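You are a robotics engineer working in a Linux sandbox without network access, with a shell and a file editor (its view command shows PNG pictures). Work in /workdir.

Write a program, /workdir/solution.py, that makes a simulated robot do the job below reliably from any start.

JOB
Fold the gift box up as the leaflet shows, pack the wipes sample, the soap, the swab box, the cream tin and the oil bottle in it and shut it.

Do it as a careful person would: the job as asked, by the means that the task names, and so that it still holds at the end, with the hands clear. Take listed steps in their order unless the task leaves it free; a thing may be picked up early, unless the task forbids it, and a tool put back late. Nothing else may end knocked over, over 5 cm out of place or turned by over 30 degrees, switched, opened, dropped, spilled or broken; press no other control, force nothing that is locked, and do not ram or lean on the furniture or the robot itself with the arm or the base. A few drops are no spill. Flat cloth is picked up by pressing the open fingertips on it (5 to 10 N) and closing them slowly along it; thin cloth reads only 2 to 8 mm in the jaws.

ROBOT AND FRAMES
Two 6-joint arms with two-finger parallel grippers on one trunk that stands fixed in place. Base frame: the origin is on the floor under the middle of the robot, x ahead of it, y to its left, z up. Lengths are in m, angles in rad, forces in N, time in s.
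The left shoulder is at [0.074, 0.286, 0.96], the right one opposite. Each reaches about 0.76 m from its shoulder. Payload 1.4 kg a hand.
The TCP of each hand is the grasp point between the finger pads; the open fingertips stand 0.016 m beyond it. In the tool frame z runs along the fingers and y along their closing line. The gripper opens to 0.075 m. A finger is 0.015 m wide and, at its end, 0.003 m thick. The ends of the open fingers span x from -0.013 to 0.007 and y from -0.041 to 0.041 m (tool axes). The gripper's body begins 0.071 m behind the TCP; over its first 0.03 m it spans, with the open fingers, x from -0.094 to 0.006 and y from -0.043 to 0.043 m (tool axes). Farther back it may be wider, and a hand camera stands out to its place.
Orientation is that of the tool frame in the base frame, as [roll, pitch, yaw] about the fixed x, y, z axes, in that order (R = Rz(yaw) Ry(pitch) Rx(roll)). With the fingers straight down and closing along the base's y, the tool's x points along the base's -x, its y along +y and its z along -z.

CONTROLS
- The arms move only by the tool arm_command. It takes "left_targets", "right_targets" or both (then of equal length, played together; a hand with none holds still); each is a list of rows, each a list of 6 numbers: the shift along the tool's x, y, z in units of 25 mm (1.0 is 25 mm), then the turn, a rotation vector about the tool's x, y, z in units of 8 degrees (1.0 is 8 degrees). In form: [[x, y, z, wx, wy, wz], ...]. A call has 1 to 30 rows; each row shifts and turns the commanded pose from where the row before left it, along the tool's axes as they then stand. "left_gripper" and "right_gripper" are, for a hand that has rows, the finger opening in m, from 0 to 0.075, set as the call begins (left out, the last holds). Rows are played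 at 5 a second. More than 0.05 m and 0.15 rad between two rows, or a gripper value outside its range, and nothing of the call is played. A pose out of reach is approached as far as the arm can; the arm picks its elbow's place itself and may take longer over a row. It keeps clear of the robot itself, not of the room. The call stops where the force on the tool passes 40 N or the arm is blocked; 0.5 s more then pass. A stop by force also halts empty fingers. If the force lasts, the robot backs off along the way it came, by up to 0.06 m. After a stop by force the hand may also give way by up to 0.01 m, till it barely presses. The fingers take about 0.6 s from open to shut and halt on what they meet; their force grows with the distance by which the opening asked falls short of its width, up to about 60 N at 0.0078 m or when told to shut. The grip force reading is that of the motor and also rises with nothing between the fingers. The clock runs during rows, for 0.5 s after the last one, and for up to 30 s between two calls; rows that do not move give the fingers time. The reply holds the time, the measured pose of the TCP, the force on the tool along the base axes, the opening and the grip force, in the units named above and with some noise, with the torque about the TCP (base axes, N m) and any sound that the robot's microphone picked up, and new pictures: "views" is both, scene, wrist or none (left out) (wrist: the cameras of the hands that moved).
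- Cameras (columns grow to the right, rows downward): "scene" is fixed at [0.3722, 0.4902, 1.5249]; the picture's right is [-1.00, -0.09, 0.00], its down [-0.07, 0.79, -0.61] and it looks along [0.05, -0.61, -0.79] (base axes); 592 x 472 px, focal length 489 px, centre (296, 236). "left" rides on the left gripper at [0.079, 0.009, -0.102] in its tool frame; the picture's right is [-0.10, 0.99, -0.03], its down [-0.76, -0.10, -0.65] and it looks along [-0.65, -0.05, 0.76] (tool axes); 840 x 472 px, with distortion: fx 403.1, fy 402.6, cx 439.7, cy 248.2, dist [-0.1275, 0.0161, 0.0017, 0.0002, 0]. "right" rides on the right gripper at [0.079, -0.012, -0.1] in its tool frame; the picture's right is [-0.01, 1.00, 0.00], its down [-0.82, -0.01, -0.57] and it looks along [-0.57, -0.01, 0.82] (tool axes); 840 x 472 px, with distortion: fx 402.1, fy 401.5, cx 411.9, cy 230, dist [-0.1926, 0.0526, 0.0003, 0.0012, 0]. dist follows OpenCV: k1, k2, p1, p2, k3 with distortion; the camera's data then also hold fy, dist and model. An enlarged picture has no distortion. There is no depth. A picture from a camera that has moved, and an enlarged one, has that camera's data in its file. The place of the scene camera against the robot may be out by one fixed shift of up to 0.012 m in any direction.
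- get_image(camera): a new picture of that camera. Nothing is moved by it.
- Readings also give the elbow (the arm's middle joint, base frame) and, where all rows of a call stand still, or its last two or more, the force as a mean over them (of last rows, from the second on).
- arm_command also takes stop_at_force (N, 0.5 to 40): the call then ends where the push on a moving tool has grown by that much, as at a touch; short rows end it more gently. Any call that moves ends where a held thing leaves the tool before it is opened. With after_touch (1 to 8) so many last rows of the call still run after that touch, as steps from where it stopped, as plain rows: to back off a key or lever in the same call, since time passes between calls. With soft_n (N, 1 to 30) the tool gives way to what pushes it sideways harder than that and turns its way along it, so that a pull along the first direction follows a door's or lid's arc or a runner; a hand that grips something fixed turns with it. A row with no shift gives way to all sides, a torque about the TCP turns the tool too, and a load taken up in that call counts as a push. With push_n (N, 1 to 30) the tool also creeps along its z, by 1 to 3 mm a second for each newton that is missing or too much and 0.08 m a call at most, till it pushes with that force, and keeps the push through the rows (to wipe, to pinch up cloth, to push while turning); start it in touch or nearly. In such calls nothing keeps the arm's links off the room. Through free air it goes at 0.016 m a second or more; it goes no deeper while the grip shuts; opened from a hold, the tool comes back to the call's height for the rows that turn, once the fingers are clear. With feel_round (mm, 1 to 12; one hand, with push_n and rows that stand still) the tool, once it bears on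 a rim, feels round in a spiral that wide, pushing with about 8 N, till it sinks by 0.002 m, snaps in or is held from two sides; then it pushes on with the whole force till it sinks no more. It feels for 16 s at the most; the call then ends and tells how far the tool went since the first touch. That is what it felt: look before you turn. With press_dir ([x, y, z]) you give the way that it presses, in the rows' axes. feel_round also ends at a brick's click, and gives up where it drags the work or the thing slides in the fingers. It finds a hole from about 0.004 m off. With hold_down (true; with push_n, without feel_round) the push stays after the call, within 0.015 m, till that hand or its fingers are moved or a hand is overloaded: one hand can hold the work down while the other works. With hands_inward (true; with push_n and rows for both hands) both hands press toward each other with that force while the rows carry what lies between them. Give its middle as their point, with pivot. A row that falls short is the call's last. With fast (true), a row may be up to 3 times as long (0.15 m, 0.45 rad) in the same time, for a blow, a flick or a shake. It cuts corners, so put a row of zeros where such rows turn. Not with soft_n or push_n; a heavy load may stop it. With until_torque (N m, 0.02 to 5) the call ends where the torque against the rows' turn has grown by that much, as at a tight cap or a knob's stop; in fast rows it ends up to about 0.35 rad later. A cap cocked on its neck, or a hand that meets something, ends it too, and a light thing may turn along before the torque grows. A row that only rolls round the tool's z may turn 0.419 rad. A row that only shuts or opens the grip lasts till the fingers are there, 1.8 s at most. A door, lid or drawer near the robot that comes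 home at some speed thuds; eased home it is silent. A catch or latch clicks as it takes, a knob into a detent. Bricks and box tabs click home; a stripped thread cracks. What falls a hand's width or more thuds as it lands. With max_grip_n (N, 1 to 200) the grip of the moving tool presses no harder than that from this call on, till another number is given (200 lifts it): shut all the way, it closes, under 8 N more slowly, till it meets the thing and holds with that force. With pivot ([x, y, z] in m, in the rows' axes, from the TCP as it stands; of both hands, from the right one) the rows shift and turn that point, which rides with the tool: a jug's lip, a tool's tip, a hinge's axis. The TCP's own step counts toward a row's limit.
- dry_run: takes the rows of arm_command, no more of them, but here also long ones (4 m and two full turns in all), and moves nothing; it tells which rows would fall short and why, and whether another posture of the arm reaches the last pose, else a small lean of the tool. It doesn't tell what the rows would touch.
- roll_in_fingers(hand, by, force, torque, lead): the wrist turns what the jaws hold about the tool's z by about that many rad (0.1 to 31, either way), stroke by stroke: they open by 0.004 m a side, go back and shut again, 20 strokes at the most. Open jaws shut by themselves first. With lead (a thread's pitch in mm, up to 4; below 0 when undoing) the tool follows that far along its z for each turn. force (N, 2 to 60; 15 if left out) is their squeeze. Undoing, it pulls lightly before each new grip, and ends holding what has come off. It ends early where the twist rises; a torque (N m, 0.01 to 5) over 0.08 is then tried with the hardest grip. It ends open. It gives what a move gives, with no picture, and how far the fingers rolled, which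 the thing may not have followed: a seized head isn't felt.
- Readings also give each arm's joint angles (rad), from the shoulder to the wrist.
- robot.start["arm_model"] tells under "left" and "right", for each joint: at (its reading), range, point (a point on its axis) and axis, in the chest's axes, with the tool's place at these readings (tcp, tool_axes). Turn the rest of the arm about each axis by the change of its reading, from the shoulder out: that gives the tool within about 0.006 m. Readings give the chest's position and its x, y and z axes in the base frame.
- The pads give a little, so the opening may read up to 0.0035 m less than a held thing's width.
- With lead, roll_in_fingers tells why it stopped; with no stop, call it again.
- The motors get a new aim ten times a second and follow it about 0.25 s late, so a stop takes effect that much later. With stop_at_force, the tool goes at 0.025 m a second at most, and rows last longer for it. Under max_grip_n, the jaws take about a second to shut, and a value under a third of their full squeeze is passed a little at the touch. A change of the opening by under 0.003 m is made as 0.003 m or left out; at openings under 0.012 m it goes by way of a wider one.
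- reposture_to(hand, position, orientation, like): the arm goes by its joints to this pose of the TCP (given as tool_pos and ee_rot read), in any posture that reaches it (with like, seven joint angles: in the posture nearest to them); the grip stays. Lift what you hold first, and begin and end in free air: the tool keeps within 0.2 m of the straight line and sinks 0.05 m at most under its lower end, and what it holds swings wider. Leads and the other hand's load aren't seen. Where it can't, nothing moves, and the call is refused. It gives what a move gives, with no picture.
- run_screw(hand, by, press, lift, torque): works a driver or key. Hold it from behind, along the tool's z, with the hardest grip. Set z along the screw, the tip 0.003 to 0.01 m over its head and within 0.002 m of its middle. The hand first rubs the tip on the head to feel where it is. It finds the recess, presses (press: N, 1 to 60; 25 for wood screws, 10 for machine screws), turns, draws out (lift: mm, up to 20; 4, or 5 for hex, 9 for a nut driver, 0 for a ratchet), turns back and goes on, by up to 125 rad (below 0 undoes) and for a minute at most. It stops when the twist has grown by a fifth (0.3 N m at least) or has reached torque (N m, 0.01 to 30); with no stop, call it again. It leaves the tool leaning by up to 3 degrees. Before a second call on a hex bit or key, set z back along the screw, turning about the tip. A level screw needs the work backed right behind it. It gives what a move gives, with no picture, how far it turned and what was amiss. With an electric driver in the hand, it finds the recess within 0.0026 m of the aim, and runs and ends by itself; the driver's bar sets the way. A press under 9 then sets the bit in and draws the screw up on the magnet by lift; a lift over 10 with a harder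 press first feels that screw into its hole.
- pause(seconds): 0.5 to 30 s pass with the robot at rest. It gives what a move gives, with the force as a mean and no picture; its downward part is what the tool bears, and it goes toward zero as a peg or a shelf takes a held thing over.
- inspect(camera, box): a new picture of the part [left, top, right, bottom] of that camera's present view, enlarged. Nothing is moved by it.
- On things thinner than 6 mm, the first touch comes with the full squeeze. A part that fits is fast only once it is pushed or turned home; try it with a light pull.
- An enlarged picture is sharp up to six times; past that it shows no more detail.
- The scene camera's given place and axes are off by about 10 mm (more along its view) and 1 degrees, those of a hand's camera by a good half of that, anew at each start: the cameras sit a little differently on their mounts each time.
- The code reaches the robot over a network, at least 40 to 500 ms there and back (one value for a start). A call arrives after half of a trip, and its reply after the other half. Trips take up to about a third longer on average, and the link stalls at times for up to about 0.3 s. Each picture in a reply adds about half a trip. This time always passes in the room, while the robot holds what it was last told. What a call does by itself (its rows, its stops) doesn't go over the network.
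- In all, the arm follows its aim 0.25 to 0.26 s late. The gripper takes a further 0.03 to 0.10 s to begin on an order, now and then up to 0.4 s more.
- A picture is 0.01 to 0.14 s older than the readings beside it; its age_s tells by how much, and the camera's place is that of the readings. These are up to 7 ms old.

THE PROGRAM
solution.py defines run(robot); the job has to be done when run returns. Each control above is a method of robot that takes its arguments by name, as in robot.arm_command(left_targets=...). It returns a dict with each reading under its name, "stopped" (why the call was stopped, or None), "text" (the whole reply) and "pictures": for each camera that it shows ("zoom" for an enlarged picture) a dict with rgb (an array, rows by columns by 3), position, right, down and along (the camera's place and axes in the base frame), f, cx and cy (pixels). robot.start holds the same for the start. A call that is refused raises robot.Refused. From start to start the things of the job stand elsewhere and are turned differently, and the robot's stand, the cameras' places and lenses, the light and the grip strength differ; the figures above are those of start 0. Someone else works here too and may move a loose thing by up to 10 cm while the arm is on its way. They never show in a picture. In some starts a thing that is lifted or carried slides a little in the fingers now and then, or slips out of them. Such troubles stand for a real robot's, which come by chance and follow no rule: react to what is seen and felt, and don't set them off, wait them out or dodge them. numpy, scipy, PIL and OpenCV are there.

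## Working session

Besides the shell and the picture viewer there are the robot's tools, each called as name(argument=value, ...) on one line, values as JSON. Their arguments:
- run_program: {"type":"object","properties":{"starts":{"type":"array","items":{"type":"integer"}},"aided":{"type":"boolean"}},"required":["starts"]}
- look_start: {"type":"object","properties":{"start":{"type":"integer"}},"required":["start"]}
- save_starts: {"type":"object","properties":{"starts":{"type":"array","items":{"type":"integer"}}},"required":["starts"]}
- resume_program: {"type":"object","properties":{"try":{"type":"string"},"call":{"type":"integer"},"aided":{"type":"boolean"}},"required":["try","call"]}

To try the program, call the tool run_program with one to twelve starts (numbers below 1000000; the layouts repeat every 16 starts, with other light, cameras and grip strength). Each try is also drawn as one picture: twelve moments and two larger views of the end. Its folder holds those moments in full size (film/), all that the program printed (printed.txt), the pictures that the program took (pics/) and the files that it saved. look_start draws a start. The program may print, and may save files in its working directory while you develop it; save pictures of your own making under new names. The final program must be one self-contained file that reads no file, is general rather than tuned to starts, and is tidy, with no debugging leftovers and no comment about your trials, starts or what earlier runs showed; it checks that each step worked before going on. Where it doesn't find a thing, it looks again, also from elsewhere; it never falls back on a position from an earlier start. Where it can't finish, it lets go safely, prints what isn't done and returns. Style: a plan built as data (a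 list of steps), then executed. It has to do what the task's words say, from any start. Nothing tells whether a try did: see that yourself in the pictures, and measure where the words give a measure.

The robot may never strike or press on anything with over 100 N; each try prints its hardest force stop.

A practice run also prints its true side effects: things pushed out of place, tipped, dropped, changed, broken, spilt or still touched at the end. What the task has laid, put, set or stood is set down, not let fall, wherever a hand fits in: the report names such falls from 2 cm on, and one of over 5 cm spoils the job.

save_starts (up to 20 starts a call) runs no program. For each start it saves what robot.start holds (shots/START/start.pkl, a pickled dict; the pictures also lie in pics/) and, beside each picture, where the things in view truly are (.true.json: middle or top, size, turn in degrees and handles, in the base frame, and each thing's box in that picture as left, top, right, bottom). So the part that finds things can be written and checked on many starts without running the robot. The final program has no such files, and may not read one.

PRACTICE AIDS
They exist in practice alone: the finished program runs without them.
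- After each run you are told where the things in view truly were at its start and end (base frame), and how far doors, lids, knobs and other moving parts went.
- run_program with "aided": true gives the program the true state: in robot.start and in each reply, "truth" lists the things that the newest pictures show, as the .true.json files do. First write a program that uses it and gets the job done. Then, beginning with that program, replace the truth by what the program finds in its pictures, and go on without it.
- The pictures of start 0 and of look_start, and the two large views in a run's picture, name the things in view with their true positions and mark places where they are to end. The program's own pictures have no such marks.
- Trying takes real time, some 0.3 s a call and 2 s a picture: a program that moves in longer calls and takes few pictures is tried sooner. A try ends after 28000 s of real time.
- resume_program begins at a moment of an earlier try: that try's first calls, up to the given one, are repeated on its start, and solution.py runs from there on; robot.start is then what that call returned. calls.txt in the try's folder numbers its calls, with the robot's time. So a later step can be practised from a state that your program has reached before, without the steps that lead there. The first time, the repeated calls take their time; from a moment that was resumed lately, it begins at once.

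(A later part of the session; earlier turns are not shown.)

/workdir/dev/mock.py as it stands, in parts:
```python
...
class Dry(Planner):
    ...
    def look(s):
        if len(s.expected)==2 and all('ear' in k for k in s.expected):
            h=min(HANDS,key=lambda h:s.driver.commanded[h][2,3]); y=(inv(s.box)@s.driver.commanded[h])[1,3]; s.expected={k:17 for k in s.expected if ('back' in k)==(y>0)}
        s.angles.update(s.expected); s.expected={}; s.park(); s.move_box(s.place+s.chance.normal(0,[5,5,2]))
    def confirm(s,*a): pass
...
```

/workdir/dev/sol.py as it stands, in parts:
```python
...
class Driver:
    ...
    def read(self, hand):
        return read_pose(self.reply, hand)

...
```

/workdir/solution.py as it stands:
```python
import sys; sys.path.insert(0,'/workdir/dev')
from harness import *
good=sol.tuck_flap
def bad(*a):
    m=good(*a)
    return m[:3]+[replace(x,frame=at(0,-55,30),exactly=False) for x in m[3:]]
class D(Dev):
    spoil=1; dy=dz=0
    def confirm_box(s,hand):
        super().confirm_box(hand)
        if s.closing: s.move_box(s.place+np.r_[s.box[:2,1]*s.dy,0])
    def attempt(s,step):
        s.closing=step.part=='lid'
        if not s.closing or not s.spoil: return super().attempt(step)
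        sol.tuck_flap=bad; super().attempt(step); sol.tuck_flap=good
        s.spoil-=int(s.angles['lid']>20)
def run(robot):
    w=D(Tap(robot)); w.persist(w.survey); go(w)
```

```bash
cd /workdir && grep -n "def latched" -A4 src/*.py; sed -i "s/s.angles.update(s.expected); s.expected={}; s.park()/s.angles.update(s.expected); s.driver.clicks=2*(s.angles['inner wall']>80); s.expected={}; s.park()/" dev/mock.py; rm /tmp/mock_*.txt; (cat /tmp/mocklist | tr ' ' '\n' | OMP_NUM_THREADS=1 OPENBLAS_NUM_THREADS=1 xargs -P2 -I{} sh -c 'python dev/mock.py {} > /tmp/mock_{}.txt 2>&1') & sleep 570; ls /tmp/mock_*.txt | wc -l
```

```text
src/f_ops.py:313:def latched(job):
src/f_ops.py-314-    return job.driver.clicks > 1
src/f_ops.py-315-
src/f_ops.py-316-
src/f_ops.py-317-def seat_tabs(hand, spin, tilt):
18
```

```bash
cd /workdir && while pgrep -f dev/mock.py >/dev/null && [ $((++i)) -lt 110 ]; do sleep 5; [ $(cat /tmp/mock_*.txt | wc -l) -ge 18 ] && break; done; for f in /tmp/mock_*.txt; do echo $(basename $f) slides $(grep -o '>' $f | wc -l) trouble $(grep -o 'trouble' $f | wc -l) $(tail -c 30 $f); done; grep -h trouble /tmp/mock_*.txt | cut -c1-1500
```

```text
mock_094_start121@92.txt slides 12 trouble 0 |cream|oil b|lidNone 67s 262
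mock_094_start125@92.txt slides 15 trouble 0 id>[345,152,-153]None 76s 288
mock_104_start144@90.txt slides 11 trouble 0 |lid>[433,-26,42]None 48s 277
mock_104_start145@90.txt slides 18 trouble 0 lid>[361,78,-161]None 82s 359
mock_104_start146@91.txt slides 11 trouble 0 398,151,-169]|lidNone 56s 288
mock_104_start147@91.txt slides 11 trouble 0 b|lid>[355,45,-9]None 62s 290
mock_104_start148@92.txt slides 15 trouble 0 id>[359,117,-174]None 66s 295
mock_104_start149@93.txt slides 12 trouble 0 id>[338,129,-170]None 43s 276
mock_104_start150@90.txt slides 12 trouble 0 id>[346,159,-147]None 82s 317
mock_104_start151@90.txt slides 10 trouble 0 ,81,35]|oil b|lidNone 57s 303
mock_113_start152@92.txt slides 16 trouble 0 |lid>[420,20,-13]None 70s 287
mock_113_start153@91.txt slides 13 trouble 0 |lid>[413,71,143]None 73s 263
mock_113_start154@91.txt slides 10 trouble 0 |lid>[426,96,-13]None 46s 278
mock_113_start155@91.txt slides 11 trouble 0 |lid>[347,20,-17]None 64s 304
mock_113_start156@92.txt slides 8 trouble 0 34,-12]|oil b|lidNone 46s 353
mock_113_start157@94.txt slides 20 trouble 0 ]>[357,143,-156]None 108s 289
mock_113_start158@92.txt slides 11 trouble 0 |lid>[380,78,-12]None 46s 259
mock_113_start159@91.txt slides 11 trouble 0 |lid>[354,58,-14]None 56s 292
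```

```bash
cd /workdir && L="113_start153@734 113_start153@572 113_start153@342 113_start153@472"; for r in 084_start105 082_start73 083_start89 075_start25 084_start61 082_start45; do n=$(grep -m1 "^ck" runs/$r/out.txt | cut -d' ' -f2); L="$L $r@$n"; done; rm /tmp/mock_*.txt; (echo $L | tr ' ' '\n' | OMP_NUM_THREADS=1 OPENBLAS_NUM_THREADS=1 timeout 570 xargs -P2 -I{} sh -c 'python dev/mock.py {} > /tmp/mock_{}.txt 2>&1');  for f in /tmp/mock_*.txt; do echo $(basename $f) slides $(grep -o '>' $f | wc -l) trouble $(grep -o 'trouble' $f | wc -l) $(tail -c 60 $f); done; cat /tmp/mock_113*; grep -h trouble /tmp/mock_0*.txt | cut -c1-1500
```

```text
mock_075_start25@63.txt slides 13 trouble 0 63,140]|soap>[388,52,148]|swab |cream|oil b|lidNone 68s 278
mock_082_start45@91.txt slides 10 trouble 0 ,146]|soap|swab |cream|oil b>[418,115,-173]|lidNone 56s 349
mock_082_start73@90.txt slides 13 trouble 0 1]|wipes|soap|swab |cream>[435,76,23]|oil b|lidNone 59s 271
mock_083_start89@95.txt slides 14 trouble 0 w>[340,-7,-22]|wipes|soap|swab |cream|oil b|lidNone 62s 259
mock_084_start105@92.txt slides 12 trouble 0 455,-72]|soap|swab |cream|oil b|lid>[347,48,-9]None 66s 282
mock_084_start61@90.txt slides 14 trouble 0 318,244,-124]>[314,201,-115]|lid>[350,164,-154]None 77s 279
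mock_113_start153@342.txt slides 13 trouble 0 wipes|soap|swab |cream|oil b|lid>[357,132,-149]None 50s 229
mock_113_start153@472.txt slides 8 trouble 0 ]|wipes>[422,78,144]|soap|swab |cream|oil b|lidNone 36s 226
mock_113_start153@572.txt slides 7 trouble 0 10,135]|soap|swab |cream|oil b|lid>[397,85,150]None 28s 239
mock_113_start153@734.txt slides 6 trouble 0 87,138]|soap|swab |cream|oil b|lid>[416,78,147]None 24s 225
113_start153@342[252,386,97]|lbe>[272,386,127]|lfe>[211,321,147] cre[367,-15]|rbe>[261,363,77]|rfe>[240,340,33]|fw>[401,156,173] cre[381,620] soa[324,657] oil[407,685] wip[349,549] swa[257,665]|fw wip[217,560]|fw|fw|flap>[392,175,-166]|flap>[384,153,-164]|rw>[381,147,-156]|rw>[366,155,-165]|lw>[282,92,-136]|lw>[333,136,-127]|bw>[326,146,-140]|wipes|soap|swab |cream|oil b|lid>[357,132,-149]None 50s 229
113_start153@472[233,367,164]|rbe>[273,347,64]|rfe>[245,331,42]|fw>[350,88,-46] soa[338,542] cre[271,622] wip[311,692] swa[404,689]|fw>[364,75,-16]|fw>[344,50,16]|fw|flap|flap|rw>[447,30,54]|rw|lw|lw|bw>[442,63,137]|wipes>[422,78,144]|soap|swab |cream|oil b|lidNone 36s 226
113_start153@572[265,347,46]|fw>[405,127,16] soa[360,689] cre[599,161] wip[452,671]|fw|fw>[363,100,42]|fw|flap|flap>[395,86,33]|rw>[449,61,57]|rw|lw|lw|bw>[468,87,133]|wipes>[423,110,135]|soap|swab |cream|oil b|lid>[397,85,150]None 28s 239
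113_start153@734[261,349,46]|fw>[401,109,16] wip[343,536]|fw|fw>[371,80,31]|fw|flap|flap|rw>[452,65,58]|rw|lw|lw|bw>[447,59,137]|wipes>[426,87,138]|soap|swab |cream|oil b|lid>[416,78,147]None 24s 225
```

```bash
cd /workdir && sed -n '1,8p;127,147p;215,264p' runs/113_start153/out.txt | cut -c1-150
```

```text
S survey [229,372,117] 732.5 18 5
ck 91  t 193.1
  way right [10,0,57] z [2,0,10] y [-10,0,2] q [64,60,-33,67,12,65]
  gift cream tin [183,138,0] true [184,138,-153] 0 [0.733, 0.751]
T   trouble: the cream tin is not where it was
  look 110 2 0.77 UNSURE err [0,-1,0] 
  look 116 4 0.73 UNSURE err [-2,-1,0] 
S 91-116 ls bend [227,371,117]  FAILED
M slide left [268,388,124] -> [208,368,164] 14s
  way left [0,0,57] z [0,0,10] y [10,0,0] q [-34,29,21,40,2,23]
  gift oil bottle [328,141,123] true [329,143,121] 0 [0.733, 0.751]
  way left [0,0,5] z [0,0,10] y [10,0,0] q [-34,36,23,30,2,23]
  395 0 l d[-1,1,0] 0deg F[0,0,0] o56.0 g0
  396 1 l d[0,0,-1] 0deg F[0,0,0] o33.8 g11
  397 2 l d[2,0,-5] 0deg F[0,0,1] o33.8 g11
  way left [0,0,5] z [0,0,10] y [10,0,0] q [45,60,-23,52,3,21]
  401 1 l d[0,1,0] 0deg F[2,-3,-1] o33.7 g11
  402 2 l d[0,1,-4] 0deg F[0,0,2] o39.6 g0
  gift oil bottle [355,626,-156] true [355,627,-156] 0 [0.733, 0.751]
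M aside oil bottle [329,142,123] [355,626,-156]
  way right [10,0,57] z [2,0,10] y [-10,0,2] q [54,37,9,41,12,103]
  gift cream tin [228,84,-47] true [230,86,161] 0 [0.733, 0.751]
  way right [0,0,6] z [2,0,10] y [-10,0,2] q [56,43,11,32,12,105]
  410 0 r d[1,0,0] 0deg F[0,0,0] o69.6 g0
  411 1 r d[2,0,-2] 0deg F[0,0,0] o0.0 g45
T   trouble: the fingers do not hold what they should
  look 419 2 0.80 UNSURE err [1,0,0] 
  look 425 4 0.81 UNSURE err [0,0,0] 
S 388-425 lfe turn [270,387,124]  FAILED
M slide left [265,347,46] -> [405,127,16] 8s
  way left [-10,0,57] z [-2,0,10] y [-10,0,-2] q [-56,35,8,34,2,-5]
  gift soap [292,-37,-51] true [292,-34,-51] 0 [0.733, 0.753]
  way left [0,0,6] z [-2,0,10] y [-10,0,-2] q [-56,44,7,27,2,-5]
  579 0 l d[0,1,0] 1deg F[0,-1,0] o61.6 g0
  580 1 l d[1,-1,-1] 0deg F[0,0,-1] o39.6 g12
  581 2 l d[1,1,-8] 1deg F[0,2,1] o39.6 g12
  way left [0,0,6] z [-2,0,10] y [-10,0,-2] q [52,60,-26,46,-5,42]
T   trouble: a move ended early (stopped in row 4 (left hand): the held thing left the tool; the commanded pose is now the measured one)
  look 590 2 0.82 UNSURE err [0,-1,0] 
  look 596 4 0.72 UNSURE err [1,-1,0] 
S 572-596 fw start [265,348,46]  FAILED
M slide left [265,348,46] -> [405,128,16] 9s
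  way left [-10,0,57] z [-2,0,10] y [-10,0,-2] q [-56,36,7,35,2,-5]
  gift soap [352,0,-48] true [352,2,-49] 0 [0.733, 0.753]
T   trouble: the soap is not where it was
  look 615 2 0.66 UNSURE err [-1,0,0] 
  look 621 4 0.71 UNSURE err [0,0,1] 
S 596-621 fw start [263,349,46]  FAILED
M slide left [263,349,46] -> [403,129,16] 9s
  way left [-10,0,57] z [-2,0,10] y [-10,0,-2] q [-46,38,4,36,1,1]
  gift soap [352,-3,-48] true [352,2,-49] 0 [0.733, 0.753]
  way left [0,0,6] z [-2,0,10] y [-10,0,-2] q [-47,46,3,29,1,1]
  628 0 l d[-1,0,0] 1deg F[0,-1,0] o61.7 g0
  629 1 l d[1,-2,0] 0deg F[0,0,-1] o39.6 g11
  630 2 l d[2,2,-7] 0deg F[0,1,2] o39.6 g12
  way left [0,0,6] z [-2,0,10] y [-10,0,-2] q [54,60,-25,43,-2,21]
  633 1 l d[1,-1,4] 0deg F[2,2,-3] o39.6 g11
  634 2 l d[-2,-2,-6] 1deg F[0,-1,1] o45.6 g0
  gift soap [345,696,33] true [345,694,32] 0 [0.733, 0.753]
M aside soap [352,0,-48] [345,696,33]
  way left [9,5,57] z [2,1,10] y [-9,-5,2] q [-40,29,22,41,-9,-70]
  gift cream tin [245,34,0] true [246,36,163] 0 [0.733, 0.751]
  way left [0,0,6] z [2,1,10] y [-9,-5,2] q [-42,37,26,30,-9,-72]
  640 0 l d[0,0,0] 0deg F[0,1,0] o69.6 g0
  641 1 l d[-1,1,-2] 0deg F[0,0,-1] o46.7 g7
  642 2 l d[-1,2,-5] 0deg F[1,0,1] o46.7 g6
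  way left [0,0,6] z [2,1,10] y [-9,-5,2] q [53,67,-36,55,-8,-102]
  heard thud
T   trouble: a move ended early (stopped in row 20 (left hand): the held thing left the tool; the commanded pose is now the measured one)
  look 655 2 0.84 UNSURE err [1,-3,0] 
  look 661 4 0.78 UNSURE err [-1,-1,0] 
S 621-661 fw start [263,349,46]  FAILED
M slide left [263,349,46] -> [403,129,16] 10s
  way left [19,0,56] z [4,0,9] y [-9,0,4] q [-41,48,-4,62,-13,-39]
  gift cream tin [440,698,0] true [440,697,-67] 0 [0.733, 0.751]
T   trouble: the cream tin is not where it was
  look 734 2 0.90  err [-3,-1,0] 
S 661-734 fw start [261,349,46]  FAILED
M slide left [261,349,46] -> [401,49,166] 10s
```

```bash
cd /workdir && cat src/gg_watch.py; grep -n "^def take" -A45 src/f_ops.py
```

```text
# ---------------------------------------------------------------- looking

class Watcher(Worker):
    """Finds out where things are."""

    def __init__(self, robot):
        super().__init__(robot)
        self.lenses = {hand: View(robot.start['pictures'][hand], hand, self.driver.read(hand)) for hand in HANDS}
        self.views, self.sightings, self.missed = [], [], {}

    def picture(self, hand):
        reply = self.driver.robot.get_image(camera=hand)
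        read = read_pose(reply, hand) if hand + '_tool_pos' in reply else self.driver.read(hand)
        other_arm = arm_balls(OTHER[hand], self.driver.joints(OTHER[hand]))
        return self.corrected(View(reply['pictures'][hand], hand, read, self.driver.opening(hand), other_arm))

    def corrected(self, view):
        view.pose = self.arms[view.hand].true_camera(view.read, view.given)
        return view

    def lookouts(self, hand, middle, heights, count):
        """Poses round a spot that the hand is free to take, and the joint angles for them."""
        low, high = [-400, -400, heights[0], -180, 0, -180], [400, 400, heights[1], 180, 50, 180]
        x, y, z, way, lean, roll = self.chance.uniform(low, high, (count, 6)).T
        poses = at(middle[0] + x, middle[1] + y, self.table + z) @ rz(way) @ ry(lean) @ rz(roll)
        joints = self.arms[hand].joints(poses)
        free = joint_room(joints) > 4
        room = partial(self.room_for, hand, other_joints=self.driver.joints(OTHER[hand]), relief=self.relief())
        free[free] = in_batches(room, joints[free]) > 30
        return poses[free], joints[free]

    def take_watch(self, hand, points, eyes=()):
        """Moves a hand to where its camera sees the points well, from another side than the eyes; gives the camera's place."""
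        middle, lens = points.mean(0), self.lenses[hand]
        poses, joints = self.lookouts(hand, middle, (130, 330), 16000)
        if not len(poses):
            raise Mishap('there is no place to look from')
        cameras = (poses @ inv(lens.read) @ lens.given)[:, :3, 3]
        rays = (cameras - middle) / norm(cameras - middle)[:, None]
        merit = (2 * in_sight(lens, poses, points).mean(1) - norm(cameras - middle) / 600 + np.minimum(rays[:, 2], .88)
                 - np.abs(joints - self.driver.joints(hand)).max(1) / 700)
        for eye in eyes:
            merit -= rays @ (eye - middle) / norm(eye - middle)
        if len(eyes) % 2:
            merit -= 2 * shadowed(eyes[-1], points, arm_balls(hand, joints)).mean(1)
        other_arm = arm_balls(OTHER[hand], self.driver.joints(OTHER[hand]))
        best = max(np.argsort(-merit)[:60], key=lambda i: merit[i] - 2 * np.mean(
            behind_trunk(cameras[i], points) | shadowed(cameras[i], points, other_arm) & len(eyes) % 2))
        self.travel(hand, joints[best])
        return cameras[best]

    def look_round(self, hand, middle):
        """A view of the table round this spot."""
        self.take_watch(hand, np.c_[grid_round(np.array(middle), 150, 60).reshape(-1, 2), np.full(36, self.table)])
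        return self.picture(hand)

    def spot_blank(self):
        """Finds the blank by the scene camera or else by looking round, and makes sure of it by a hand camera."""
        self.place, self.fixed = None, np.where(MAP_XY[..., 0] < 480, 150, TALLEST).astype(np.float32)
        self.park()
        views = [View(reply['pictures']['scene']) for reply in (self.driver.robot.start, self.driver.robot.get_image(camera='scene'))]
        for hand, y in product(HANDS, (None, 250, None, 100, 400)):
            guess, _ = find_blank(views, self.table)
            self.park(OTHER[hand])
            view = self.look_round(hand, (370, y) if y else carry(self.on_table(guess), [[0, 50, 0]])[0, :2])
            views.append(view)
            for veer, place in product((0, -20, 20, -40, 40), (guess, find_blank([view], self.table)[0])):
                found = camera_on_blank(view, inv(self.on_table(place) @ at(y=50) @ rz(veer) @ at(y=-50)) @ view.pose, 90)
                if found:
                    self.place = place_of(view.pose @ inv(found[0]))
                    return
        raise Mishap('the flat box is not to be seen')

    def blank_cells(self):
        return stamp(empty_map(), carry(self.box, np.pad(BLANK, ((0, 0), (0, 1)))), 1)

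    def sight_blank(self, hand, count, heights, share):
        """Takes pictures of the blank from postures that differ as much as they can."""
        self.park(OTHER[hand])
        poses, joints = self.lookouts(hand, carry(self.box, [[0, 50, 0]])[0], heights, 50000)
        shown = in_sight(self.lenses[hand], poses, carry(self.box, along_edges(BLANK, 30, 4)[0])).mean(1)
        merit = np.minimum(shown, share) - norm(poses[:, :2, 3] - self.place[:2]) / 3000
        joints = joints[np.argsort(-merit)[:max(20, len(poses) // 9)]]
        taken = [joints_for(hand, view.read) for view, _, _ in self.sightings if view.hand == hand]
        chosen = []
        for _ in range(min(count, len(joints))):
            apart = norm((joints[:, None] - np.array(taken + chosen or [joints.mean(0)])) * [1, 1, 1, 1.5, 2, .7]).min(1)
            chosen.append(joints[apart.argmax() if taken or chosen else apart.argmin()])
        while chosen:
            self.travel(hand, chosen.pop(np.abs(np.array(chosen) - self.driver.joints(hand)).max(1).argmin()))
            self.note_blank(self.picture(hand))

    def note_blank(self, view):
        self.views.append(view)
        found = camera_on_blank(view, inv(self.box) @ view.pose)
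        if found:
            self.sightings.append((view, *found))
            self.place, self.table = calibrate(self.arms, self.sightings, self.place, self.table)

    def map_table(self):
        self.support, _ = map_room(list(map(self.corrected, self.views)), self.table, self.blank_cells(), [])
        self.gifts, self.fixed = {}, empty_map()
        for name in sorted(GIFTS, key=lambda name: GIFTS[name].tint is None):
            others = [] if GIFTS[name].tint else list(self.gifts.values())
            self.seek(name, self.views, *((np.mean(others, 0), 330) if others else (self.place, 700)), .22)
        self.support, self.fixed = map_room(self.views, self.table, self.blank_cells(), list(map(self.gift_points, self.gifts)))

    def survey(self):
        """Finds the blank, the gifts and all else on the table, and gauges the arms and cameras by the blank."""
        self.spot_blank()
        self.fixed[self.blank_cells() > 0] = 0
        self.views, self.sightings = [], []
        for hand, outward in zip(HANDS, (1, -1)):
            self.sight_blank(hand, 5, (120, 300), .65)
            for x, y in ((330, 260), (480, 330), (370, 420)):
                self.views.append(self.look_round(hand, (x, carry(self.box, [[0, 50, 0]])[0, 1] + outward * y)))
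        if min(sum(view.hand == hand for view, _, _ in self.sightings) for hand in HANDS) < 2:
            raise Mishap('the flat box has not been seen well enough')
        self.map_table()
        for hand in reversed(HANDS):
            self.sight_blank(hand, 5, (45, 130), .45)
        self.map_table()

    def hidden(self, view, points):
        return behind_robot(view, points) | behind_panels(view.pose[:3, 3], points, placed_panels(self.box, self.angles))

    def seek(self, name, views, middle, reach, least=.3):
        """Notes the place of a gift if the views show it near this spot, and tells whether they do."""
        taken = np.maximum(self.fixed, self.gift_heights(self.gifts.keys() - {name})) > 0
        images = [(view, tints(view)) for view in views]
        spot = partial(spot_gift, GIFTS[name], images, self.table, hidden=self.hidden, taken=shrunk(taken, 5) | (self.support < -30))
        rough, _ = spot(grid_round(middle, reach, CELL), range(0, 360, 20))
        place, match = spot(grid_round(rough, 66, 1.5), range(-180, 180, 3))
        if match > least:
            self.gifts[name] = place
        return match > least

    def newly_missed(self, name, place):
        """Notes that a glance has missed a thing; that counts for nothing where a closer search has found it since the last miss."""
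        former, self.missed[name] = self.missed.get(name, np.inf), place
        return norm((place - former)[:2]) > 14

    def confirm(self, name, hand):
        """Checks by the camera of the hand above a gift that it lies there; a shallow view tells little of its distance."""
        former, view = self.gifts[name], self.picture(hand)
        seen = self.seek(name, [view], former, 60, .17)
        x, y, z = np.r_[former[:2], self.table] - view.pose[:3, 3]
        sight, doubt = rz(atan2(y, x))[:3, :3], np.hypot([2 - 4 * np.hypot(x, y) / z, 2, 3], 5)
        shift = GIFTS[name].shift(former, self.gifts[name]) @ sight
        seen = seen and norm(shift / doubt) < 3.5
        if not seen and self.newly_missed(name, former):
            self.search(name, self.gifts.pop(name))
            raise Mishap(f'the {name} is not where it was')
        self.gifts[name] = former + seen * sight @ (shift * (5 / doubt) ** 2)

    def search(self, name, first):
        """Looks for a lost gift all over the table, beginning at this place."""
        spots = sorted(product((300, 480), range(-350, 700, 200)), key=lambda spot: norm(spot - first[:2]))
        for middle in [first[:2], first[:2], self.place[:2], *spots]:
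            hand = 'left' if middle[1] > 0 else 'right'
            self.park(OTHER[hand])
            view = self.look_round(hand, middle)
            if self.seek(name, [view], np.array(middle), 250):
                self.take_watch(hand, self.gift_points(name))
                if self.seek(name, [view, self.picture(hand)], self.gifts.pop(name), 60, .33):
                    return
        raise Mishap(f'the {name} is not to be found')

    def box_fit(self, views, place, scatter=35):
        likely = [np.r_[place, [changes.get(name, self.angles[name]) for name in FLAT]] for changes in (self.expected, self.feared, {})]
        return BoxFit(views, self.table, likely, self.chance, scatter)

    def track(self, views):
        """Notes where the views show the box. Gives its angles, how well it agrees with the views, and whether that is beyond doubt."""
        found = self.box_fit(views, self.place).best()
        if found[0] < .45:
            found = max(found, self.box_fit(views, self.box_fit(views, self.place, 100).roughly()).best(), key=lambda fit: fit[0])
        agreement, state, sure = found
        if agreement > 0:
            self.move_box(state[:3])
        return dict(zip(FLAT, state[3:])), agreement, sure

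    def confirm_box(self, hand):
        """Checks by the camera of the hand above the box that it lies there, and corrects its place for that hand."""
        fit = self.box_fit([self.picture(hand)], self.place)
        fit.spreads[:3] = 4, 4, .7
        states = np.array([fit.polished(state)[0] for state in (fit.slid(fit.likely[0]), fit.likely[0])])
        state = states[fit.rating(states).argmax()]
        seen = norm((state[:3] - self.place) * [1, 1, 2]) < 14
        if not seen and self.newly_missed('box', self.place):
            raise Mishap('the box has been moved')
        if seen and fit.agreement(state) > .5:
            self.move_box(state[:3])

    def look(self):
        """Finds anew where the box lies, how it is folded and where the gifts in and near it are."""
        angles = {**self.angles, **self.expected}
        points = np.r_[self.chance.choice(box_points(angles), 35), self.chance.choice(box_points(angles, self.expected or PANELS), 25)]
        views, eyes = [], []
        for turn in range(4):
            for hand in sorted(HANDS, key=lambda hand: self.driver.read(hand)[2, 3]):
                eyes.append(self.take_watch(hand, carry(self.box, points), eyes))
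            views = views[-2:] + [self.picture(hand) for hand in HANDS]
            angles, agreement, sure = self.track(views)
            if agreement > .45 and (sure or turn):
                break
        if agreement < .1:
            raise Lost('the box does not lie on the table as it should')
        self.angles, self.expected, self.feared = angles, {}, {}
        for name, former in list(self.gifts.items()):
            if self.seek(name, views, former, 150, .42) and norm((self.gifts[name] - former)[:2]) < 15:
                self.gifts[name] = former
417:def take(gift, hand, spin, tilt, step):
418-    grasp, width = grasp_of(gift, spin, tilt, step), gift.size[1]
419-    return [
420-        *reach_in(hand, grasp, width + 22, exactly=True),
421-        Move(hand, at(), [Key(grasp)] * 5, opening=0, squeeze=8, holds=gift.held),
422-        Move(hand, at(), [Key(at(z=65) @ grasp)], holds=gift.held)]
423-
424-
425-def put(gift, hand, spin, tilt, step=0, frame=at()):
426-    grasp, width = grasp_of(gift, spin, tilt, step), gift.size[1]
427-    return [
428-        Move(hand, frame, [Key(at(z=65) @ grasp)], holds=gift.held, arrive=True),
429-        Move(hand, frame, [Key(at(z=z) @ grasp) for z in (30, 18, 9, 4, 1)] + [Key(grasp, down(1.5))], holds=gift.held),
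430-        Move(hand, frame, [Key(grasp)] * 3 + [Key(at(z=70) @ grasp)], opening=width + 6)]
```

```bash
cd /workdir && dev/build && cp dev/sol.py solution.py && cp dev/sol.py dev/sol_114.py && python -c "import ast;ast.parse(open('solution.py').read())" && wc -l solution.py && grep -n "open(\|pickle\|truth" solution.py
```

```text
2469 solution.py
```

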